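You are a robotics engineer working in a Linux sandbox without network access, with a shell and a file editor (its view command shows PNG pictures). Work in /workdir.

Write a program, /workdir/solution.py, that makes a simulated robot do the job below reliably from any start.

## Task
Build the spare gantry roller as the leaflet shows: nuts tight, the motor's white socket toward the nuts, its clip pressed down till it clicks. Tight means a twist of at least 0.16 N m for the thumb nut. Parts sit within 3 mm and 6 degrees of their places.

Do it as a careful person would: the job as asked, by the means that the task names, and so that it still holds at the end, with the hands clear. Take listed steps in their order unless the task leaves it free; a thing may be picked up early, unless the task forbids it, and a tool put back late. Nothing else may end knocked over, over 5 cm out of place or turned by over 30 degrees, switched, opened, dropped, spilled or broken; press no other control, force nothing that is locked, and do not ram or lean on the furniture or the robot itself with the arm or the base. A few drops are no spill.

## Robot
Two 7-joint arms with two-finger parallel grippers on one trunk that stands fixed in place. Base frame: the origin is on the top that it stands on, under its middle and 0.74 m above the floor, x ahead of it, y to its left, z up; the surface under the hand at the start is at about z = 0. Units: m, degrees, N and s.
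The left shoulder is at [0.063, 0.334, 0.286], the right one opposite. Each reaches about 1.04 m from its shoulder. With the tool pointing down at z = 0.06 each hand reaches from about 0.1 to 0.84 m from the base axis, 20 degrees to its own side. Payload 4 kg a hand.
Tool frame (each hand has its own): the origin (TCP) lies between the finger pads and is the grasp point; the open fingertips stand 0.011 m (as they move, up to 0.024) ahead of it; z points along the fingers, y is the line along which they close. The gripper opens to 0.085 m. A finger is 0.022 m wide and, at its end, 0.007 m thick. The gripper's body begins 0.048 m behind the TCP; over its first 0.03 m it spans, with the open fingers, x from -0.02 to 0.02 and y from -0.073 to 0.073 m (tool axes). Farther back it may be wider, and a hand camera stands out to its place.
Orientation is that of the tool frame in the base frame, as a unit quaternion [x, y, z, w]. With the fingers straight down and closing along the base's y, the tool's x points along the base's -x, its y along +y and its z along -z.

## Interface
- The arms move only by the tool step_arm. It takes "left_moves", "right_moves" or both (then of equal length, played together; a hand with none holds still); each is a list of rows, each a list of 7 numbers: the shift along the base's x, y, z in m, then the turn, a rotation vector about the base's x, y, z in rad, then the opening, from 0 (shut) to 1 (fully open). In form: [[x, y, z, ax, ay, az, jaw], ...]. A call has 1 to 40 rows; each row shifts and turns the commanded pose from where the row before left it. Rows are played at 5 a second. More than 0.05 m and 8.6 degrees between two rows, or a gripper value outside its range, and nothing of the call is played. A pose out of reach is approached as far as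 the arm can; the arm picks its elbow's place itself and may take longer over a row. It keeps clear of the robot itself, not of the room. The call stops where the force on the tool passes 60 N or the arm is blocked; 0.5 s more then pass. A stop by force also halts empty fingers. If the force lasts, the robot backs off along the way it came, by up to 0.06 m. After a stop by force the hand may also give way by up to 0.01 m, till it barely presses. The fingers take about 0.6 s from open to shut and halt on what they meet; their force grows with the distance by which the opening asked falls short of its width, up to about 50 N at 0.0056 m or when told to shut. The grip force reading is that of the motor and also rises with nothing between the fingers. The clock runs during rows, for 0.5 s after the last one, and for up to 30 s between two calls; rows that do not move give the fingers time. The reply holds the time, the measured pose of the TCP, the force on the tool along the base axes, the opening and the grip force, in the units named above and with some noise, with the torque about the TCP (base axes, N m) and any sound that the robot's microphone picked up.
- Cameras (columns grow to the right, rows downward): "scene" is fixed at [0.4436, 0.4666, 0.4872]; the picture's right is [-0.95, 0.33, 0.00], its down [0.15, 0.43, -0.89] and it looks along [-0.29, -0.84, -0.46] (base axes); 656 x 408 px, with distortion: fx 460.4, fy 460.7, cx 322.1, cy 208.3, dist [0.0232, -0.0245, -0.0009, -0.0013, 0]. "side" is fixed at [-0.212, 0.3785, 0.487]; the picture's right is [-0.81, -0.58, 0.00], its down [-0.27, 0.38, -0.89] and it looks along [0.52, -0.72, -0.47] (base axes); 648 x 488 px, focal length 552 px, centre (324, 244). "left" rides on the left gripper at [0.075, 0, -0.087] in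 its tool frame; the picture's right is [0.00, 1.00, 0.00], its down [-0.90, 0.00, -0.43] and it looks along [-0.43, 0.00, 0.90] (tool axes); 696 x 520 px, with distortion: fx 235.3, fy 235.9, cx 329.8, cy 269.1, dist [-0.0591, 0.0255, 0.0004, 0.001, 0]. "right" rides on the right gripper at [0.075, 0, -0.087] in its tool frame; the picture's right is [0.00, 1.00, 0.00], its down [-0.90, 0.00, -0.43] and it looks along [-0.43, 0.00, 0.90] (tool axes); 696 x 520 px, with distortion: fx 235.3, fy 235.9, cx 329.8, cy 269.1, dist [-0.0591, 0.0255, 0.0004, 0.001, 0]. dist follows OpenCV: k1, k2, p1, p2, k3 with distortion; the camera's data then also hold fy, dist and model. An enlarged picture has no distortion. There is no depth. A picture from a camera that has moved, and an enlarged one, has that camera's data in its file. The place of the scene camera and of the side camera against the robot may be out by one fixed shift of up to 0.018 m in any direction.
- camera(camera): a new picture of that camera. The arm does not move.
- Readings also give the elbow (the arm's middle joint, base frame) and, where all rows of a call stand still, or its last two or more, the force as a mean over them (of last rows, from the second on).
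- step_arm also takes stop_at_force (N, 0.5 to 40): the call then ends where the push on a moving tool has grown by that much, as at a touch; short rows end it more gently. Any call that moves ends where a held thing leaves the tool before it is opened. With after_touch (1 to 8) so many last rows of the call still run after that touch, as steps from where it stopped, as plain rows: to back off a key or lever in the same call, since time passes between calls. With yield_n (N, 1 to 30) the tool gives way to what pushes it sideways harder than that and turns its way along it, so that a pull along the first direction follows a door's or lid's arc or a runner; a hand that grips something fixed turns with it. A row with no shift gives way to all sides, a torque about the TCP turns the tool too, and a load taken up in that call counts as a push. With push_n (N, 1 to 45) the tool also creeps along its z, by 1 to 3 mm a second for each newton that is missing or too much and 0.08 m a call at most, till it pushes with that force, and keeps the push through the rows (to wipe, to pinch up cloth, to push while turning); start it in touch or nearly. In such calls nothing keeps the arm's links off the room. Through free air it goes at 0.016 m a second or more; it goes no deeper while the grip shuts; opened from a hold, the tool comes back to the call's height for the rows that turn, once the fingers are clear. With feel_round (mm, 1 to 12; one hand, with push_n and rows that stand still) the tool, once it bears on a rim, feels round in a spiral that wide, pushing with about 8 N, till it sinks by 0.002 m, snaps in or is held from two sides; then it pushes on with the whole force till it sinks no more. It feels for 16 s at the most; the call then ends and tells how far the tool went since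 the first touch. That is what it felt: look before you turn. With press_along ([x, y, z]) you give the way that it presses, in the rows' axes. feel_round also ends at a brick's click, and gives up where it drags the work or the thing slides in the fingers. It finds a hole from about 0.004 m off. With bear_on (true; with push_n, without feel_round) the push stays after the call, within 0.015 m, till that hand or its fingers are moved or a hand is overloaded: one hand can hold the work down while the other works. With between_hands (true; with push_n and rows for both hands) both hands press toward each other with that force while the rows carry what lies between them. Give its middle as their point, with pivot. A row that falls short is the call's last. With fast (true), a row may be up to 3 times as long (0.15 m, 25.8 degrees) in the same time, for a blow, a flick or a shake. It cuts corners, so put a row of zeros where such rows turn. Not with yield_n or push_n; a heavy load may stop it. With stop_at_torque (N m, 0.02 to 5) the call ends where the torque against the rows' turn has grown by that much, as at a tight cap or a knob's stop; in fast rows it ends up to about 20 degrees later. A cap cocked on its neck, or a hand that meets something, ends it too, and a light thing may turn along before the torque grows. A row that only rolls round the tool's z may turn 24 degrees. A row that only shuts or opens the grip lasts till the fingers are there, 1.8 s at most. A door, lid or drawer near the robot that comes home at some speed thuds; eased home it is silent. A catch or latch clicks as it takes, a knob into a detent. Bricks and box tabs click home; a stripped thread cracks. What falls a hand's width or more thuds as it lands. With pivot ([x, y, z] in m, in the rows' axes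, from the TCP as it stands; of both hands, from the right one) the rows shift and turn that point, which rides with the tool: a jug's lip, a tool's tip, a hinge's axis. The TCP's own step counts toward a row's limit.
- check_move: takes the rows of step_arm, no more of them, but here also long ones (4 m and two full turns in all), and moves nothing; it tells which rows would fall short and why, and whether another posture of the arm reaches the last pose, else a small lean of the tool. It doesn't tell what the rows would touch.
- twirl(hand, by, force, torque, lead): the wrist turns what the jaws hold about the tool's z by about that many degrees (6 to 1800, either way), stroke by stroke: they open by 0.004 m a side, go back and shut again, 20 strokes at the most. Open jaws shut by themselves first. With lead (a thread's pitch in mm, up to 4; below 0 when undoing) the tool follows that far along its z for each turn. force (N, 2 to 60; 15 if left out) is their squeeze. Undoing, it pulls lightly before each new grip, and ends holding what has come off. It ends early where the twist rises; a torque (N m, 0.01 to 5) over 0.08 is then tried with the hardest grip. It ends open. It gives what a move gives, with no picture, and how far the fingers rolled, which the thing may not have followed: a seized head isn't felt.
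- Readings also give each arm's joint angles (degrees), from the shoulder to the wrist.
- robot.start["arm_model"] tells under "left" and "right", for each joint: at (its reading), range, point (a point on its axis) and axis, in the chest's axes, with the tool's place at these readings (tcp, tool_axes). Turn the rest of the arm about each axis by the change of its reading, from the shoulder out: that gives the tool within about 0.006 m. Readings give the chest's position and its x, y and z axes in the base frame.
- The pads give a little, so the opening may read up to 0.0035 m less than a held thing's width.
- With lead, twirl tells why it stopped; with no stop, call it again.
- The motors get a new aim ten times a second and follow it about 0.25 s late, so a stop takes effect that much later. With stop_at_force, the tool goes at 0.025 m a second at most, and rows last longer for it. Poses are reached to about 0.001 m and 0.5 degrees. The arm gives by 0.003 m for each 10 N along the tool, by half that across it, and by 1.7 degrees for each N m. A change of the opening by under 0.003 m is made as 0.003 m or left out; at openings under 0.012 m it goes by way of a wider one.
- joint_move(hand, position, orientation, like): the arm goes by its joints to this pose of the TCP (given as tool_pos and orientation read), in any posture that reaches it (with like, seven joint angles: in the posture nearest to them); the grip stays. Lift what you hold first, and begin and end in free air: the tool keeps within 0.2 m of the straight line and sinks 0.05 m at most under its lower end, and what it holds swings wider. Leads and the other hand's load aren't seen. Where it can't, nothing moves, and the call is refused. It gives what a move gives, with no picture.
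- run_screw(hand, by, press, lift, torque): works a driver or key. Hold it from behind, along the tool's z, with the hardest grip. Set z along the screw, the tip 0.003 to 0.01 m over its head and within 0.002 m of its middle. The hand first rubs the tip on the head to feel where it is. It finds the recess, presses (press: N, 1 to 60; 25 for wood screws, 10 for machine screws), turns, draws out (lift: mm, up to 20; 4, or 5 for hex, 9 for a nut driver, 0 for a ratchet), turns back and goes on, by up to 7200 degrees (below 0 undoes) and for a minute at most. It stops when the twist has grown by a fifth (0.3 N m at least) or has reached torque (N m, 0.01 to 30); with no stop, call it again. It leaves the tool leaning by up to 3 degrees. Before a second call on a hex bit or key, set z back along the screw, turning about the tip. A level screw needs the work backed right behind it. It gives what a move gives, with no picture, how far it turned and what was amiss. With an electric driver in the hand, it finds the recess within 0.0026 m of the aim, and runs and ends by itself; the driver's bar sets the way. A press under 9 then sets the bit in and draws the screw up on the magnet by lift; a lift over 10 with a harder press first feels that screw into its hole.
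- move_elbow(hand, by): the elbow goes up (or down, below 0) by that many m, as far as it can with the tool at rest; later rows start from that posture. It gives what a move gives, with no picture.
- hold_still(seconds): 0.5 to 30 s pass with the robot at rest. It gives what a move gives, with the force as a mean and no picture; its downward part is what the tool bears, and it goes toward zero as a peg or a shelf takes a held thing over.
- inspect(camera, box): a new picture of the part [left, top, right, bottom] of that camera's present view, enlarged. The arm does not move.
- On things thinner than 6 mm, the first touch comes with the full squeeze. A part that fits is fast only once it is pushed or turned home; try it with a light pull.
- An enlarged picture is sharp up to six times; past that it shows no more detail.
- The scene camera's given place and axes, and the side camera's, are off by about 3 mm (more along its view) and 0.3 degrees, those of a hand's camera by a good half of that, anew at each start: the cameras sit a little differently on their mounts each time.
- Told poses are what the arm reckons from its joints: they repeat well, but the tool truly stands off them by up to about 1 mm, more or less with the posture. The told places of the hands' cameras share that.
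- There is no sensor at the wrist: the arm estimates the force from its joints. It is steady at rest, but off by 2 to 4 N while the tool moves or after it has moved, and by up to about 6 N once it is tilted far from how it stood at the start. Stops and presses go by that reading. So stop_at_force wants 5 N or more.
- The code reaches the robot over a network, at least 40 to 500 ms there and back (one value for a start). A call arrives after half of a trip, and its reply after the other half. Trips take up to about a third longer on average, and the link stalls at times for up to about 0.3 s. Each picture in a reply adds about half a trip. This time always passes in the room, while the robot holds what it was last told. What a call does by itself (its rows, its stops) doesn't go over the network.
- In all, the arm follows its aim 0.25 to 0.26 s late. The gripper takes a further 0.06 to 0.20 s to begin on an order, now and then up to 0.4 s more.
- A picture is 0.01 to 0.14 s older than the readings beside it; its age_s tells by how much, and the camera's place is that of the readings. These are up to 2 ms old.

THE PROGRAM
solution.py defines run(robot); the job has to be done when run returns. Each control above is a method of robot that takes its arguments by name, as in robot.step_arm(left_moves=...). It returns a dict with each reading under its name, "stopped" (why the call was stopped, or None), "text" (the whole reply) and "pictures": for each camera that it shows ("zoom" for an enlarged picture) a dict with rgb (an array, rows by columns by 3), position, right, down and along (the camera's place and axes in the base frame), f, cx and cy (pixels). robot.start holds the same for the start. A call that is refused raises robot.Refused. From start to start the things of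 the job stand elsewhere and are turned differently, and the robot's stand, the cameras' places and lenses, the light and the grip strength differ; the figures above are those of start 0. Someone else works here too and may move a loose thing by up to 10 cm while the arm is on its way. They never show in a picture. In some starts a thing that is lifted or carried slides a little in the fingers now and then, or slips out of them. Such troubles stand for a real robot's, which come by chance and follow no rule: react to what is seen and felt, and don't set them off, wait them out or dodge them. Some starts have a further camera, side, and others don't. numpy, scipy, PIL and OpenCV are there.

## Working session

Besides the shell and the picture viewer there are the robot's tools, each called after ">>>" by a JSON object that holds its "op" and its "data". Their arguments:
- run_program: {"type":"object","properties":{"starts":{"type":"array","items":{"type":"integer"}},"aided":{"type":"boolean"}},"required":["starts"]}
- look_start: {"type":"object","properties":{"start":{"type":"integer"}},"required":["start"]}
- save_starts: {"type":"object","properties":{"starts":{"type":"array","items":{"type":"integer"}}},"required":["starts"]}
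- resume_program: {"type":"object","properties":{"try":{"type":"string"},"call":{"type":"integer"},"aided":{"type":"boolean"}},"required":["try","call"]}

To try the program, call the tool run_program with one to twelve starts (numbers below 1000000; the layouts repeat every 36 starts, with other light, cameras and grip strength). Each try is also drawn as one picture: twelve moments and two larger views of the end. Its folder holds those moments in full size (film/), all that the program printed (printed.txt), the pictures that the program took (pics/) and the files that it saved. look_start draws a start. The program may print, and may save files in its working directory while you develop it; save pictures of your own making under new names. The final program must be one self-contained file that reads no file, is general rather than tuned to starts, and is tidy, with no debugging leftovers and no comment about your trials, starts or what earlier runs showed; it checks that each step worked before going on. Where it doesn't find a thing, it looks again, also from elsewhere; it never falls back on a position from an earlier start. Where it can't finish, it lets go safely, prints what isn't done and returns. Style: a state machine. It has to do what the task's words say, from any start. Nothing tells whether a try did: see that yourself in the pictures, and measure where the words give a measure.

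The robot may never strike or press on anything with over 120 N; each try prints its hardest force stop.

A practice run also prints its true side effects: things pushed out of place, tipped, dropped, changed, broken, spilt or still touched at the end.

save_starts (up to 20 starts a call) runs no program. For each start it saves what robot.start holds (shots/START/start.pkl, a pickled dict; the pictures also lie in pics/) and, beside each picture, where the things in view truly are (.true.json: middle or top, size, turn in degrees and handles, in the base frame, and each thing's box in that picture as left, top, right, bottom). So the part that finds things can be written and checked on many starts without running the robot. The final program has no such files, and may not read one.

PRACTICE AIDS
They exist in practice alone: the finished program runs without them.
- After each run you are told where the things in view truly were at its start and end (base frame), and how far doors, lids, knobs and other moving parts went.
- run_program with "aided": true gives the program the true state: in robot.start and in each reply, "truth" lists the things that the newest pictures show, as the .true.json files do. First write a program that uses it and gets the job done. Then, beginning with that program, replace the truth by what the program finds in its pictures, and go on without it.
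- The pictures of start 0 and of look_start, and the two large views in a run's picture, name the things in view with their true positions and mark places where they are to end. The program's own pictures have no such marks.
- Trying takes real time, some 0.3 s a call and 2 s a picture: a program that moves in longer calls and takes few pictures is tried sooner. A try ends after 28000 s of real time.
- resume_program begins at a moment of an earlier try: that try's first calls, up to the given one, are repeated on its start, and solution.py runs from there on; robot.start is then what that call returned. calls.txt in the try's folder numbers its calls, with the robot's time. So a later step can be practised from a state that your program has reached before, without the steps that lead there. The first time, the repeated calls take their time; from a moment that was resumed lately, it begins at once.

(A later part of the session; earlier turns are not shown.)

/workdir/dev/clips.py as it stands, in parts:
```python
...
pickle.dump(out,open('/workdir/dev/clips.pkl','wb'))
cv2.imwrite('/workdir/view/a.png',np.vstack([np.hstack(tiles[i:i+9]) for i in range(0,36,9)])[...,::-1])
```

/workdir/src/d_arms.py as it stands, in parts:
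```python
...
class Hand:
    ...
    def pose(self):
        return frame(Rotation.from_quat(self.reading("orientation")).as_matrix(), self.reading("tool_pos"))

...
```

>>> {"op": "run_program", "data": {"starts": [31,5,25,14,33,24,32,17]}}

```text
start 31: the simulator could not run this start; take another

start 5: the program ran to its end; ended at 1101 s after 405 calls; force stops 0; side effects: none; picture: runs/028_start5/film.png
truly, at the start (base frame, m): spacer middle [0.363, 0.226, 0.005], turned 53.0 degrees; spacer middle [0.259, 0.275, 0.005], turned 108.0 degrees; grooved wheel middle [0.365, 0.093, 0.007], turned -179.0 degrees; spacer middle [0.243, 0.092, 0.005], turned 38.0 degrees; spacer middle [0.253, 0.155, 0.005], turned -24.0 degrees; grooved wheel middle [0.44, 0.049, 0.007], turned -112.0 degrees; spacer middle [0.094, -0.021, 0.005], turned -122.0 degrees; spacer middle [0.46, 0.229, 0.005], turned 25.0 degrees; grooved wheel middle [0.186, 0.271, 0.007], turned -114.0 degrees; belt idler middle [0.126, 0.041, 0.006], turned -102.0 degrees; belt idler middle [0.219, 0.194, 0.006], turned 160.0 degrees; motor plate middle [0.334, -0.209, 0.02], turned -99.0 degrees; stepper motor middle [0.45, -0.383, 0.038], turned -167.0 degrees; thumb nut middle [0.405, -0.152, 0.009], turned 56.0 degrees; thumb nut middle [0.168, -0.042, 0.009], turned -165.0 degrees; thumb nut middle [0.448, -0.25, 0.009], turned 74.0 degrees
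truly, at the end (base frame, m): spacer middle [0.23, -0.029, 0.021], turned 48.0 degrees; spacer middle [0.282, 0.012, 0.045], turned 87.0 degrees; grooved wheel middle [0.281, 0.012, 0.033], turned 178.0 degrees; spacer middle [0.281, 0.012, 0.021], turned 21.0 degrees; spacer middle [0.281, -0.072, 0.021], turned -45.0 degrees; grooved wheel middle [0.281, -0.072, 0.033], turned -132.0 degrees; spacer middle [0.23, -0.029, 0.045], turned -132.0 degrees; spacer middle [0.281, -0.072, 0.045], turned -68.0 degrees; grooved wheel middle [0.23, -0.029, 0.033], turned -117.0 degrees; belt idler middle [0.307, -0.044, 0.037], turned -160.0 degrees; belt idler middle [0.308, -0.016, 0.037], turned 144.0 degrees; motor plate middle [0.284, -0.03, 0.061], turned -90.0 degrees; stepper motor middle [0.326, -0.029, 0.067], turned -90.0 degrees; thumb nut middle [0.281, -0.072, 0.067], turned 13.0 degrees; thumb nut middle [0.282, 0.012, 0.067], turned 7.0 degrees; thumb nut middle [0.23, -0.029, 0.067], turned 9.0 degrees
pick: the right arm was stopped: stopped in row 7 (right hand): the held thing left the tool; the commanded pose is now the measured one
The gantry roller is built.

start 25: the program ran to its end; ended at 1166 s after 450 calls; force stops 0; side effects: none; picture: runs/028_start25/film.png
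truly, at the start (base frame, m): spacer middle [0.426, -0.261, 0.005], turned 143.0 degrees; spacer middle [0.396, -0.162, 0.005], turned -74.0 degrees; grooved wheel middle [0.163, -0.156, 0.007], turned 164.0 degrees; spacer middle [0.336, -0.13, 0.005], turned 164.0 degrees; spacer middle [0.504, 0.017, 0.005], turned 140.0 degrees; grooved wheel middle [0.261, -0.008, 0.007], turned 147.0 degrees; spacer middle [0.343, 0.149, 0.005], turned -46.0 degrees; spacer middle [0.428, -0.111, 0.005], turned 118.0 degrees; grooved wheel middle [0.167, -0.008, 0.007], turned 171.0 degrees; belt idler middle [0.205, 0.104, 0.006], turned 32.0 degrees; belt idler middle [0.189, -0.096, 0.006], turned 56.0 degrees; motor plate middle [0.239, -0.415, 0.022], turned 45.0 degrees; stepper motor middle [0.394, -0.687, 0.038], turned 17.0 degrees; thumb nut middle [0.213, -0.67, 0.009], turned -41.0 degrees; thumb nut middle [0.359, -0.565, 0.009], turned 64.0 degrees; thumb nut middle [0.145, -0.59, 0.009], turned 166.0 degrees
truly, at the end (base frame, m): spacer middle [0.281, -0.188, 0.021], turned -172.0 degrees; spacer middle [0.28, -0.272, 0.021], turned 164.0 degrees; grooved wheel middle [0.23, -0.229, 0.033], turned -151.0 degrees; spacer middle [0.23, -0.229, 0.045], turned -91.0 degrees; spacer middle [0.282, -0.188, 0.045], turned 94.0 degrees; grooved wheel middle [0.281, -0.188, 0.033], turned 132.0 degrees; spacer middle [0.281, -0.272, 0.045], turned -172.0 degrees; spacer middle [0.23, -0.229, 0.021], turned 55.0 degrees; grooved wheel middle [0.281, -0.272, 0.033], turned 68.0 degrees; belt idler middle [0.308, -0.216, 0.037], turned -7.0 degrees; belt idler middle [0.307, -0.244, 0.037], turned 6.0 degrees; motor plate middle [0.284, -0.229, 0.061], turned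 -90.0 degrees; stepper motor middle [0.326, -0.23, 0.067], turned -90.0 degrees; thumb nut middle [0.23, -0.229, 0.067], turned -21.0 degrees; thumb nut middle [0.282, -0.188, 0.067], turned 148.0 degrees; thumb nut middle [0.281, -0.272, 0.067], turned -120.0 degrees
The gantry roller is built.

start 14: the simulator could not run this start; take another

start 33: the program did not end by itself; ended at 483 s after 253 calls; force stops 0; side effects: none; picture: runs/028_start33/film.png
truly, at the start (base frame, m): spacer middle [0.073, -0.037, 0.005], turned 88.0 degrees; spacer middle [0.307, -0.035, 0.005], turned 15.0 degrees; grooved wheel middle [0.352, 0.347, 0.007], turned -77.0 degrees; spacer middle [0.099, 0.077, 0.005], turned -89.0 degrees; spacer middle [0.297, 0.182, 0.005], turned -56.0 degrees; grooved wheel middle [0.175, 0.215, 0.007], turned 133.0 degrees; spacer middle [0.374, 0.071, 0.005], turned -167.0 degrees; spacer middle [0.292, 0.241, 0.005], turned -138.0 degrees; grooved wheel middle [0.356, 0.164, 0.007], turned 165.0 degrees; belt idler middle [0.227, 0.199, 0.006], turned 84.0 degrees; belt idler middle [0.349, 0.286, 0.006], turned 163.0 degrees; motor plate middle [0.254, -0.158, 0.022], turned -120.0 degrees; stepper motor middle [0.461, -0.267, 0.038], turned -40.0 degrees; thumb nut middle [0.03, -0.186, 0.009], turned -136.0 degrees; thumb nut middle [0.004, -0.096, 0.009], turned 22.0 degrees; thumb nut middle [0.408, -0.116, 0.009], turned -147.0 degrees
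truly, at the end (base frame, m): spacer middle [0.231, 0.029, 0.045], turned 58.0 degrees; spacer middle [0.231, 0.113, 0.021], turned 30.0 degrees; grooved wheel middle [0.18, 0.071, 0.033], turned -108.0 degrees; spacer middle [0.18, 0.071, 0.021], turned -90.0 degrees; spacer middle [0.309, 0.171, 0.007], turned -132.0 degrees; grooved wheel middle [0.231, 0.112, 0.033], turned 150.0 degrees; spacer middle [0.231, 0.029, 0.021], turned -153.0 degrees; spacer middle [0.231, 0.113, 0.045], turned -138.0 degrees; grooved wheel middle [0.231, 0.028, 0.033], turned -151.0 degrees; belt idler middle [0.257, 0.085, 0.037], turned 69.0 degrees; belt idler middle [0.257, 0.056, 0.037], turned 134.0 degrees; motor plate middle [0.254, -0.158, 0.022], turned -120.0 degrees; stepper motor middle [0.461, -0.267, 0.038], turned -40.0 degrees; thumb nut middle [0.03, -0.186, 0.009], turned -136.0 degrees; thumb nut middle [0.004, -0.096, 0.009], turned 22.0 degrees; thumb nut middle [0.408, -0.116, 0.009], turned -147.0 degrees
pick: the right arm was stopped: stopped in row 8 (right hand): the held thing left the tool; the commanded pose is now the measured one
choose: no way to take a spacer
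choose: no way to take a spacer
choose: no way to take a spacer
choose: no way to take a spacer
choose: no way to take a spacer

start 24: the program ran to its end; ended at 1148 s after 436 calls; force stops 0; side effects: none; picture: runs/028_start24/film.png
truly, at the start (base frame, m): spacer middle [0.363, -0.007, 0.005], turned 109.0 degrees; spacer middle [0.175, 0.364, 0.005], turned -126.0 degrees; grooved wheel middle [0.029, 0.097, 0.007], turned 0.0 degrees; spacer middle [0.21, 0.439, 0.005], turned 47.0 degrees; spacer middle [0.169, 0.308, 0.005], turned -25.0 degrees; grooved wheel middle [0.351, 0.297, 0.007], turned -95.0 degrees; spacer middle [0.208, 0.237, 0.005], turned 172.0 degrees; spacer middle [0.28, 0.318, 0.005], turned 76.0 degrees; grooved wheel middle [0.337, 0.449, 0.007], turned 31.0 degrees; belt idler middle [0.367, 0.148, 0.006], turned 49.0 degrees; belt idler middle [0.044, 0.183, 0.006], turned 75.0 degrees; motor plate middle [0.247, -0.065, 0.023], turned -75.0 degrees; stepper motor middle [0.029, -0.094, 0.038], turned 1.0 degrees; thumb nut middle [0.12, 0.017, 0.009], turned -16.0 degrees; thumb nut middle [0.117, -0.163, 0.009], turned 102.0 degrees; thumb nut middle [0.468, -0.222, 0.009], turned -155.0 degrees
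truly, at the end (base frame, m): spacer middle [0.18, 0.121, 0.021], turned 137.0 degrees; spacer middle [0.231, 0.078, 0.045], turned -97.0 degrees; grooved wheel middle [0.232, 0.162, 0.033], turned -61.0 degrees; spacer middle [0.18, 0.121, 0.045], turned 86.0 degrees; spacer middle [0.231, 0.078, 0.021], turned -3.0 degrees; grooved wheel middle [0.231, 0.078, 0.033], turned -83.0 degrees; spacer middle [0.231, 0.162, 0.021], turned 172.0 degrees; spacer middle [0.232, 0.162, 0.045], turned 75.0 degrees; grooved wheel middle [0.18, 0.121, 0.033], turned 73.0 degrees; belt idler middle [0.258, 0.134, 0.037], turned 51.0 degrees; motor plate middle [0.234, 0.12, 0.061], turned -90.0 degrees; stepper motor middle [0.277, 0.12, 0.067], turned -90.0 degrees; thumb nut middle [0.18, 0.121, 0.067], turned 138.0 degrees; thumb nut middle [0.231, 0.078, 0.067], turned 34.0 degrees; thumb nut middle [0.232, 0.162, 0.067], turned 93.0 degrees; motor clip middle [0.279, 0.12, 0.083], turned 89.0 degrees
The gantry roller is built.

start 32: the simulator could not run this start; take another

start 17: the program ran to its end; ended at 850 s after 424 calls; force stops 0; side effects: none; picture: runs/028_start17/film.png
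truly, at the start (base frame, m): spacer middle [0.312, 0.411, 0.005], turned -164.0 degrees; spacer middle [0.182, 0.14, 0.005], turned 103.0 degrees; grooved wheel middle [0.211, 0.412, 0.007], turned 168.0 degrees; spacer middle [0.092, 0.13, 0.005], turned -91.0 degrees; spacer middle [0.307, 0.303, 0.005], turned -39.0 degrees; grooved wheel middle [0.421, 0.537, 0.007], turned -96.0 degrees; spacer middle [0.396, 0.429, 0.005], turned 142.0 degrees; spacer middle [0.316, 0.545, 0.005], turned -130.0 degrees; grooved wheel middle [0.073, 0.228, 0.007], turned -133.0 degrees; belt idler middle [0.327, 0.452, 0.006], turned 158.0 degrees; belt idler middle [0.191, 0.467, 0.006], turned -26.0 degrees; motor plate middle [0.144, -0.065, 0.02], turned 74.0 degrees; stepper motor middle [0.395, -0.238, 0.038], turned -141.0 degrees; thumb nut middle [0.505, -0.074, 0.009], turned 169.0 degrees; thumb nut middle [0.336, -0.167, 0.009], turned -144.0 degrees; thumb nut middle [0.392, 0.137, 0.009], turned -174.0 degrees
truly, at the end (base frame, m): spacer middle [0.281, 0.128, 0.021], turned 180.0 degrees; spacer middle [0.294, 0.183, 0.021], turned 119.0 degrees; grooved wheel middle [0.281, 0.129, 0.033], turned 137.0 degrees; spacer middle [0.23, 0.171, 0.021], turned -108.0 degrees; spacer middle [0.282, 0.213, 0.021], turned -70.0 degrees; grooved wheel middle [0.23, 0.171, 0.033], turned -158.0 degrees; spacer middle [0.282, 0.212, 0.045], turned 172.0 degrees; spacer middle [0.281, 0.129, 0.045], turned -71.0 degrees; grooved wheel middle [0.282, 0.213, 0.033], turned -148.0 degrees; belt idler middle [0.307, 0.156, 0.037], turned 39.0 degrees; belt idler middle [0.308, 0.184, 0.037], turned -12.0 degrees; motor plate middle [0.144, -0.065, 0.02], turned 74.0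 degrees; stepper motor middle [0.395, -0.238, 0.038], turned -141.0 degrees; thumb nut middle [0.505, -0.074, 0.009], turned 169.0 degrees; thumb nut middle [0.336, -0.167, 0.009], turned -144.0 degrees; thumb nut middle [0.392, 0.137, 0.009], turned -174.0 degrees
bring: the right arm was stopped: stopped (right hand): the held thing left the tool; the commanded pose is now the measured one
choose: no way to take a spacer
choose: no way to take a spacer
choose: no way to take a spacer
choose: no way to take a spacer
choose: no way to take a spacer
choose: no way to take a spacer
choose: no way to take a spacer
seek: no clear route for the right arm
choose: no way to take a spacer
choose: no way to take a spacer
seek: a spacer is not to be seen
seek: a spacer is not to be seen
choose: no way to take a spacer
Not done: spacer, plate, nut, nut, nut, motor, clip
```

```bash
cd /workdir; ls runs | grep 028; dev/sum.sh 028_start5 028_start25 028_start24 028_start33 028_start17 | cut -c1-420; for s in 31 14 32; do ls runs/028_start$s 2>/dev/null | head -3; done
```

```text
028_start14
028_start17
028_start24
028_start25
028_start31
028_start32
028_start33
028_start5
--- /workdir/runs/028_start5
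#25 idler/r/p0/c7 #38 idler/r/p0/c11 #50 spacer/r/p0/c8 #62 spacer/r/p0/c9 #74 spacer/r/p0/c12 #86 wheel/r/p0/c4 #99 wheel/r/p0/c4 #111 wheel/r/p15/c9 #123 spacer/r/p0/c18 #136 spacer/r/p0/c19 
#141 t338.2 r373 TROUBLE in pick : the right arm was stopped: stopped in row 7 (right hand): the held thing left the tool; the commanded pose is now the measured one
#142 t339.9 r374 == seek
#147 spacer/r/p0/c17 #160 spacer/r/p30/c30 (seat [0. 0. 0. 0. 0. 0.] sup0.00 seen0.00) #172 plate/r/p0/c8 (held plate [ 0.4 -0.2  2.9 -0.   3.4  0.1] sup0.87 col1.00 seen0.56) (seat [0. 0. 0. 0. 0. 0.] sup0.00 seen0.00) #185 nut/r/p0/c9 #237 nut/r/p0/c4 #299 nut/r/p0/c5 #369 motor/r/p0/c5 #382 clip/r/p-45/c28 (held clip [-0.4 -0.1  4.8 -0.2 -1.9  0.2] sup0.82 col0.84 seen0.95) 
#401 t1093.9 r5075 heard: snap
#404 t1098.2 r5101 == finish
 #405 t1100.7 r5103
--- /workdir/runs/028_start25
#26 idler/r/p0/c11 (feel) #40 idler/r/p15/c11 #52 spacer/r/p0/c16 #64 spacer/r/p15/c16 #76 spacer/r/p15/c20 #88 wheel/r/p0/c11 #101 wheel/r/p15/c10 #113 wheel/r/p30/c15 #125 spacer/r/p15/c22 #138 spacer/r/p15/c23 #150 spacer/r/p-15/c30 #163 plate/r/p-15/c38 ASIDE #174 plate/r/p0/c14 
#179 t412.3 r463 REFUSED joint_move was refused: it found no way there; nothing moved [0.28112804123799373, -0.23062755342675104, 0.1199423197759227] [-100.  -30.  -99
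#187 nut/r/p0/c12 #249 nut/r/p0/c20 #311 nut/r/p0/c46 ASIDE #322 nut/l/p0/c26 #400 motor/r/p0/c17 #415 clip/r/p-90/c49 ASIDE #428 clip/r/p-45/c25 
#445 t1159.7 r5069 heard: snap
#448 t1163.5 r5089 == finish
 #449 t1165.6 r5090
--- /workdir/runs/028_start24
#24 idler/r/p0/c7 #37 idler/r/p0/c10 #51 spacer/r/p0/c8 #63 spacer/r/p-15/c17 #75 spacer/r/p0/c9 #87 wheel/r/p-15/c8 #100 wheel/r/p0/c6 #112 wheel/r/p-30/c16 #124 spacer/r/p0/c18 #137 spacer/r/p-15/c22 #149 spacer/r/p15/c24 #162 plate/r/p0/c4 #175 nut/r/p0/c5 #230 nut/l/p0/c24 #293 nut/l/p30/c42 ASIDE #305 nut/r/p0/c13 #380 motor/l/p0/c25 #398 clip/l/p90/c56 ASIDE #408 clip/r/p-45/c36 
#418 t1101.7 r4821 REFUSED joint_move was refused: it found no way there; nothing moved [0.2630853156509778, 0.12044213678778563, 0.21816704475183657] [ 67.  37. -38. 10
#431 t1141.3 r4943 heard: snap
#434 t1145.4 r4964 == finish
 #435 t1147.7 r4966
--- /workdir/runs/028_start33

#16 t48.4 r42 REFUSED joint_move was refused: it found no way there; nothing moved [0.008459776047904651, 1.2171145421294083, 0.6058600841926419] [-94.  49. -19.  1
#27 idler/r/p0/c7 #40 idler/r/p0/c9 #52 spacer/r/p0/c10 #64 spacer/r/p0/c9 
#69 t161.2 r176 TROUBLE in pick : the right arm was stopped: stopped in row 8 (right hand): the held thing left the tool; the commanded pose is now the measured one
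#70 t162.8 r177 == seek
#78 spacer/r/p0/c9 #91 spacer/r/p-15/c13 #103 wheel/r/p0/c3 #116 wheel/r/p0/c5 #128 wheel/r/p-15/c11 #140 spacer/r/p0/c17 #153 spacer/r/p30/c32 
#166 t351.7 r373 TROUBLE in choose : no way to take a spacer
#166 t351.7 r373 == seek
#185 t379.5 r408 TROUBLE in choose : no way to take a spacer
#185 t379.5 r408 == seek
#198 t397.9 r434 TROUBLE in choose : no way to take a spacer
#198 t397.9 r434 == seek
#216 t422.3 r466 TROUBLE in choose : no way to take a spacer
#216 t422.3 r466 == seek
#232 t447.7 r492 TROUBLE in choose : no way to take a spacer
#232 t447.7 r492 == seek
 #252 t482.2 r525
--- /workdir/runs/028_start17
#25 idler/r/p30/c18 #38 idler/r/p-30/c19 #51 spacer/r/p0/c13 
#58 t136.9 r169 TROUBLE in bring : the right arm was stopped: stopped (right hand): the held thing left the tool; the commanded pose is now the measured one
#59 t138.3 r169 == seek
#63 spacer/r/p0/c9 #76 spacer/r/p15/c17 #88 spacer/r/p0/c8 #100 wheel/r/p-15/c11 #113 wheel/r/p-15/c10 #125 wheel/r/p45/c27 #139 spacer/r/p-30/c28 #153 spacer/r/p-45/c33 
#166 t364.4 r417 TROUBLE in choose : no way to take a spacer
#166 t364.4 r417 == seek
#179 t384.8 r442 TROUBLE in choose : no way to take a spacer
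#179 t384.8 r442 == seek
#202 t416.0 r481 TROUBLE in choose : no way to take a spacer
#202 t416.0 r481 == seek
#225 t444.1 r518 TROUBLE in choose : no way to take a spacer
#225 t444.1 r518 == seek
#249 t475.6 r555 TROUBLE in choose : no way to take a spacer
#249 t475.6 r555 == seek
#270 t505.0 r596 TROUBLE in choose : no way to take a spacer
#270 t505.0 r596 == seek
#291 t530.6 r630 TROUBLE in choose : no way to take a spacer
#291 t530.6 r630 == seek
#307 t556.2 r657 TROUBLE in seek : no clear route for the right arm
#307 t556.2 r657 TROUBLE in choose : no way to take a spacer
#307 t556.2 r657 == seek
#323 t583.1 r694 TROUBLE in choose : no way to take a spacer
#323 t583.1 r694 == seek
#358 t630.8 r751 TROUBLE in seek : a spacer is not to be seen
#358 t630.8 r751 == seek
#401 t816.0 r3319 TROUBLE in seek : a spacer is not to be seen
#401 t816.0 r3319 == seek
#424 t846.2 r3363 TROUBLE in choose : no way to take a spacer
#424 t846.2 r3363 == give_up
 #424 t846.2 r3363
cp_100_choose.z
cp_107_aim.z
cp_113_choose.z
cp_106_aim.z
cp_112_choose.z
cp_118_aim.z
cp_105_aim.z
cp_111_choose.z
cp_117_aim.z
```

```bash
cd /workdir; dev/sum.sh 028_start31 028_start14 028_start32 | cut -c1-520; for s in 31 14 32 33; do echo "== $s"; tail -2 runs/028_start$s/log.txt | cut -c1-200; ls -la --time-style=full-iso runs/028_start$s/log.txt | cut -c30-; done; free -m; nproc; df -h /workdir | tail -1; grep -n "^#3[5-9][0-9] \|^#40[0-2] " runs/028_start17/log.txt | cut -c1-60 | awk 'NR%3==0'
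```

```text
--- /workdir/runs/028_start31
#39 idler/r/p-15/c12 #52 idler/r/p-30/c16 #64 spacer/r/p-15/c15 #76 spacer/r/p-15/c15 #88 spacer/r/p-30/c22 #100 wheel/r/p-15/c9 #113 wheel/r/p-15/c11 #125 wheel/r/p-15/c20 #137 spacer/r/p-15/c23 #153 spacer/r/p-15/c24 #165 spacer/r/p-30/c30 #177 plate/r/p-15/c29 
#183 t420.6 r464 TROUBLE in pick : the right arm was stopped: stopped in row 8 (right hand): the held thing left the tool; the commanded pose is now the measured one
#184 t422.1 r464 == seek
#188 plate/r/p-30/c19 #201 nut/r/p0/c17 #253 nut/r/p0/c18 #259 t665.6 r1830
--- /workdir/runs/028_start14
#26 idler/r/p0/c7 #40 idler/r/p0/c8 
#46 t111.0 r147 TROUBLE in pick : the fingers did not get the idler
#46 t111.0 r147 == seek
#50 idler/r/p-15/c11 #63 spacer/r/p0/c13 #75 spacer/r/p0/c9 #87 spacer/r/p-15/c14 #99 wheel/r/p0/c4 #112 wheel/r/p0/c5 #124 wheel/r/p0/c7 #136 spacer/r/p-15/c23 #149 spacer/r/p0/c18 #161 spacer/r/p-15/c22 #173 plate/r/p-15/c17 #187 nut/r/p0/c7 #239 nut/r/p0/c6 #291 nut/r/p0/c23 #362 motor/r/p0/c4 #375 clip/l/p90/c67 ASIDE #398 clip/r/p45/c41 (held clip [ 3.5 -0.1  9.4 -1.1  8.2  0. ] sup0.79 col1.00 seen0.94) (feel) 
#422 t1084.9 r5199 on_seat clip False [ 1.5 -0.6 -0.3  0.1  0.  -9.1] [0.18 0.12 0.78]
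#425 t1092.8 r5205 on_seat clip False [-0.7 -0.5 -2.   0.1 -0.3  5.4] [0.17 0.   0.82]
#428 t1100.9 r5211 on_seat clip False [-1.1 -0.3 -1.1  0.1  0.1  6.8] [0.17 0.07 0.71]
#428 t1100.9 r5211 TROUBLE in verify : the clip is not on its seat
#428 t1100.9 r5211 == seek
#462 t1157.2 r5285 TROUBLE in seek : a clip is not to be seen
#462 t1157.2 r5285 == seek
#491 t1205.5 r5345 TROUBLE in seek : a clip is not to be seen
#491 t1205.5 r5345 == seek
#522 t1259.8 r5415 TROUBLE in seek : a clip is not to be seen
#522 t1259.8 r5415 == seek
#553 t1314.1 r5479 TROUBLE in seek : a clip is not to be seen
#553 t1314.1 r5479 == seek
#585 t1365.1 r5544 TROUBLE in seek : a clip is not to be seen
#585 t1365.1 r5544 == seek
#615 t1413.7 r5602 TROUBLE in seek : a clip is not to be seen
#615 t1413.7 r5602 == seek
#645 t1464.7 r5663 TROUBLE in seek : a clip is not to be seen
#645 t1464.7 r5663 == seek
#675 t1513.6 r5724 TROUBLE in seek : a clip is not to be seen
#675 t1513.6 r5724 == seek
#707 t1571.4 r5790 TROUBLE in seek : a clip is not to be seen
#707 t1571.4 r5790 == seek
#739 t1634.6 r5861 TROUBLE in seek : a clip is not to be seen
#739 t1634.6 r5861 == seek
 #767 t1682.5 r5929
--- /workdir/runs/028_start32
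#25 idler/r/p0/c13 #38 idler/r/p0/c12 #50 spacer/r/p0/c17 #62 spacer/r/p-15/c15 #74 spacer/r/p-15/c18 #86 wheel/r/p-30/c13 #99 wheel/r/p-15/c8 #111 wheel/r/p-30/c15 #123 spacer/r/p-30/c25 #136 spacer/r/p-15/c21 #148 spacer/r/p-45/c32 #160 plate/r/p0/c12 #173 nut/r/p0/c9 #225 t517.0 r1089
== 31
#259 t665.6 r1830 cpu1.4 step_arm right  8rows d[-0.2 -0.2 90. ] jaw0.0 -> [ 344.9 -641.   124.8] F[-4.3, 1.1, 0.7] gap28.5 gf42 q[ -46   28    3  107   -2   45 -100] T[-0.05, -0.51, 0.02]
== bring
0 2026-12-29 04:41:20.154113683 +0000 runs/028_start31/log.txt
== 14
#766 t1682.5 r5922 cpu0.9 inspect right
#767 t1682.5 r5929 cpu0.9 inspect right
1 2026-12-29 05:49:03.878285084 +0000 runs/028_start14/log.txt
== 32
on_seat nut True [ 0.4 -0.1  0.1  0.1  0.1  9.3] [0.82 0.99 1.  ]
== choose
0 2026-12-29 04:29:23.162083441 +0000 runs/028_start32/log.txt
== 33
#251 t482.2 r524 cpu0.0 camera right
#252 t482.2 r525 cpu0.0 inspect right
4 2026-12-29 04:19:00.430057176 +0000 runs/028_start33/log.txt
               total        used        free      shared  buff/cache   available
Mem:            3984         303        3734          13         140        3681
Swap:              0           0           0
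2
/dev/vda        252G  2.7G   79G   4% /
560:#352 t625.5 r741 cpu0.0 inspect right
563:#355 t630.8 r748 cpu0.0 camera right
566:#358 t630.8 r751 cpu0.5 inspect right
573:#361 t635.5 r755 cpu0.0 inspect right
576:#364 t639.1 r759 cpu0.0 inspect right
579:#367 t644.6 r765 cpu0.0 camera right
582:#370 t644.6 r770 cpu0.8 inspect right
585:#373 t653.7 r782 cpu0.0 inspect right
588:#376 t674.6 r860 cpu15.8 joint_move right  -> [379.5 -50
591:#379 t674.6 r962 cpu11.0 inspect right
594:#382 t723.8 r1167 cpu0.1 joint_move left  -> [280.7 169.
597:#385 t726.4 r1205 cpu0.6 inspect left
600:#388 t764.9 r1474 cpu1.0 inspect left
603:#391 t789.1 r1604 cpu1.8 inspect left
607:#394 t800.7 r3305 cpu0.0 inspect left
610:#397 t808.9 r3313 cpu1.3 joint_move right  -> [ 389.8 -2
613:#400 t816.0 r3318 cpu0.0 camera left
```

```bash
cd /workdir; cat > dev/p.sh <<'E'
#!/bin/bash
# p.sh RUN A B : log between calls A and B
f=$(ls -d /workdir/runs/$1* | head -1)/log.txt
awk -v a="#$2 " -v b="#$3 " 'index($0,a)==1{s=1} s{print substr($0,1,330)} index($0,b)==1{exit}' $f | grep -v "^==" | grep -v " inspect \| camera " | sed 's/ cpu[0-9.]* / /; s/ r[0-9]* / /; s/joint_move was refused: it found no way there; nothing moved//; s/\(\.[0-9][0-9][0-9]\)[0-9]*/\1/g; s/  */ /g; s/; the commanded pose.*//; s/^parts.*/parts/'
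E
chmod +x dev/p.sh; dev/p.sh 028_start14 398 428; ls runs/028_start14 | grep -v "^cp_" ; ls runs/028_start14/pics | wc -l;  ls runs/028_start14/pics | grep png | sed -n '125,150p' | tr '\n' ' '
```

```text
#398 t1005.7 step_arm left 8rows d[ 0. 0. 95.1] jaw63.3 -> [ 335.8 -245.2 119.6] F[2.1, 0.6, 0.1] gap63.2 gf0 q[ 64 54 0 56 0 70 -19]
plan clip [310.0, -219.8, 9.9, 135.0, 90.0] right pitch 45 cost 41.2 pick 0.1 place 13.3 [-10. 44. 1. 106. -25. 72. -17.] [ 38. 47. -0. 77. -26. 94. 149.] 
#399 t1009.1 joint_move left -> [575.5 240.4 559.3] F[4.3, 1.4, 1.3] gap63.2 gf0 q[ 19 12 3 54 12 86 -19] off1
#400 t1013.1 joint_move right -> [ 347. -257. 99.4] F[0.9, -1.7, -1.5] gap62.4 gf0 q[-10 44 1 106 -25 72 -17] off0
locate clip [311.5, -219.7, 9.5, 133.7, 89.7] [ 1.5 0.2 -0.4 -0.3 -0.2 -0.2] sup0.87 col0.88 seen1.00
#402 t1018.0 step_arm right {'stop_at_force': 8} 17rows d[ 1.3 0.1 -75.1] jaw62.0 -> [ 348.4 -256.5 24. ] F[0.8, -0.9, 0.1] gap62.4 gf0 q[-10 53 0 106 -27 63 -13]
#403 t1020.2 step_arm right 2rows d[0. 0. 0.] jaw0.0 -> [ 348.6 -256.6 23.9] F[0.7, -1.1, 0.4] gap49.6 gf42 q[-10 53 0 106 -27 63 -13]
#404 t1022.5 step_arm right 7rows d[-0.3 0.3 90. ] jaw0.0 -> [ 347.4 -256.2 114.3] F[1.3, -2.0, -1.1] gap49.6 gf42 q[-10 42 1 106 -25 73 -18]
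#405 t1024.4 joint_move right -> [ 347.9 -256.4 215. ] F[-0.2, -0.6, -2.2] gap49.6 gf41 q[-10 31 1 102 -24 87 -24] off0
#406 t1035.2 joint_move right -> [292.6 18.6 178.1] F[0.6, -2.3, 0.2] gap49.6 gf42 q[ 35 48 -4 76 -24 93 148] off4
held clip [ 3.5 -0.1 9.4 -1.1 8.2 0. ] sup0.79 col1.00 seen0.94
seat [ 0.4 2. -1.5 0.1 0.7 -0.4] sup0.65 seen0.44
#409 t1041.0 step_arm right {'stop_at_force': 6} 20rows d[ 2. 2.6 -63.4] jaw0.0 -> [294.6 21. 120.8] F[1.1, -1.1, 1.9] gap49.6 gf42 q[ 39 47 -2 83 -21 80 149] T[0.11, 0.15, 0.22] STOP:stopped in row 17 ( touch
#410 t1058.5 step_arm right {'push_n': 8, 'feel_round': 3, 'press_along': [0, 0, -1]} 3rows d[0. 0. 0.] jaw0.0 -> [294.5 19.2 120.6] F[3.7, -0.4, 8.3] gap49.6 gf41 q[ 36 47 -6 84 -19 78 147] | the right tool went since the first touch: [0.0, -0.001, -0.000]
inserted [ 0.4 -2.2 4.8 0.6 -0.6 -0.2] entry 48.0
#411 t1060.4 step_arm right 2rows d[0. 0. 0.] jaw63.3 -> [294.3 19.2 120.6] F[0.2, 0.0, -0.5] gap63.6 gf0 q[ 36 47 -6 84 -19 78 147]
#412 t1062.4 step_arm right 6rows d[ 0. 0. 77.6] jaw63.3 -> [290.7 18. 195.4] F[0.2, -0.8, -1.4] gap63.6 gf0 q[ 36 41 -8 80 -19 87 142]
#413 t1064.2 step_arm right 2rows d[0. 0. 0.] jaw0.0 -> [290.4 18. 194.8] F[0.3, -0.8, -1.2] gap0.0 gf33 q[ 36 41 -8 80 -19 88 142]
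#414 t1067.1 joint_move right -> [278.7 20.7 172.5] F[0.3, -0.9, -2.2] gap0.0 gf34 q[ 58 23 0 104 0 53 122] off0
#415 t1070.9 step_arm right {'stop_at_force': 6} 15rows d[ 0. 0. -40.] jaw0.0 -> [278.5 20.5 131. ] F[-0.2, 0.1, 0.2] gap0.0 gf34 q[ 57 27 -1 108 0 46 122]
#416 t1073.4 step_arm right {'push_n': 15} 8rows d[0. 0. 0.] jaw0.0 -> [279.1 21.1 128.6] F[-1.3, -2.5, 15.0] gap0.0 gf32 q[ 57 27 -1 108 0 45 122]
#417 t1075.8 step_arm right {'push_n': 25} 8rows d[0. 0. 0.] jaw0.0 -> [279.3 21.6 128.5] F[-2.5, -4.9, 23.8] gap0.0 gf32 q[ 56 27 -2 108 0 45 122]
#418 t1078.3 step_arm right {'push_n': 35} 8rows d[0. 0. 0.] jaw0.0 -> [279.6 22.1 128.5] F[-4.2, -8.0, 36.8] gap0.0 gf32 q[ 56 27 -2 108 0 45 122]
#419 t1080.7 step_arm right {'push_n': 45} 8rows d[0. 0. 0.] jaw0.0 -> [279.6 22.4 128.5] F[-3.7, -9.5, 44.4] gap0.0 gf32 q[ 56 27 -2 108 0 45 122]
#420 t1082.9 step_arm right 6rows d[ 0. 0. 63.8] jaw0.0 -> [278.1 20.7 171. ] F[0.9, 0.0, -1.7] gap0.0 gf33 q[ 56 23 -3 105 2 52 121]
#421 t1084.9 step_arm right 2rows d[0. 0. 0.] jaw85.3 -> [278.5 20.6 170.6] F[0.7, 0.3, -1.4] gap85.2 gf0 q[ 56 23 -3 105 2 52 121]
on_seat clip False [ 1.5 -0.6 -0.3 0.1 0. -9.1] [0.18 0.12 0.78]
#423 t1091.4 joint_move right -> [277.9 19.2 169.8] F[0.5, 0.2, -0.1] gap85.2 gf0 q[ 58 23 0 105 0 52 32] off0
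#424 t1092.8 hold_still 
on_seat clip False [-0.7 -0.5 -2. 0.1 -0.3 5.4] [0.17 0. 0.82]
#426 t1099.5 joint_move right -> [277.4 18.6 169.5] F[0.7, -1.1, -0.3] gap85.2 gf0 q[ 58 23 0 105 0 52 -57] off0
#427 t1100.9 hold_still 
log.txt
pics
printed.txt
solution.py
708
520_zoom.png 522_left.png 523_zoom.png 525_left.png 526_zoom.png 527_zoom.png 529_left.png 530_zoom.png 531_zoom.png 532_zoom.png 534_left.png 535_zoom.png 536_zoom.png 538_right.png 539_zoom.png 540_zoom.png 542_zoom.png 543_zoom.png 545_right.png 546_zoom.png 547_zoom.png 549_right.png 550_zoom.png 552_right.png 553_zoom.png 554_zoom.png 
```

```bash
cd /workdir; ls runs/028_start14/pics | grep png | head -130 | tail -12 | tr '\n' ' '; cat > dev/pics.py <<'E'
"""pics.py RUN name.. : sheet of saved pictures by file number"""
import sys,glob,cv2,numpy as np
d=sorted(glob.glob('/workdir/runs/'+sys.argv[1]+'*'))[0]; ims=[]
for n in sys.argv[2:]:
    f=glob.glob(d+'/pics/%03d_*.png'%int(n))[0]; im=cv2.resize(cv2.imread(f),(620,463)); cv2.putText(im,f.split('/')[-1],(4,20),0,.7,(0,255,255),2); ims.append(im)
c=min(3,len(ims)); ims+=[ims[0]*0]*(-len(ims)%c)
cv2.imwrite('/workdir/view/a.png',np.vstack([np.hstack(ims[i:i+c]) for i in range(0,len(ims),c)]))
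E
ls runs/028_start14/pics | grep png | awk -F_ '$1>=395 && $1<=440' | tr '\n' ' '
```

```text
511_zoom.png 514_left.png 515_zoom.png 516_zoom.png 517_zoom.png 519_left.png 520_zoom.png 522_left.png 523_zoom.png 525_left.png 526_zoom.png 527_zoom.png 412_zoom.png 415_zoom.png 421_zoom.png 422_zoom.png 426_zoom.png 431_zoom.png 434_zoom.png 437_zoom.png 
```

```bash
cd /workdir; ls runs/028_start14/pics | grep png | sort -n | awk -F_ '$1>=380 && $1<=450' | tr '\n' ' '; python dev/pics.py 028_start14 412 415 421 422 426 431
```

```text
412_zoom.png 415_zoom.png 421_zoom.png 422_zoom.png 426_zoom.png 431_zoom.png 434_zoom.png 437_zoom.png 442_zoom.png 447_zoom.png 
```

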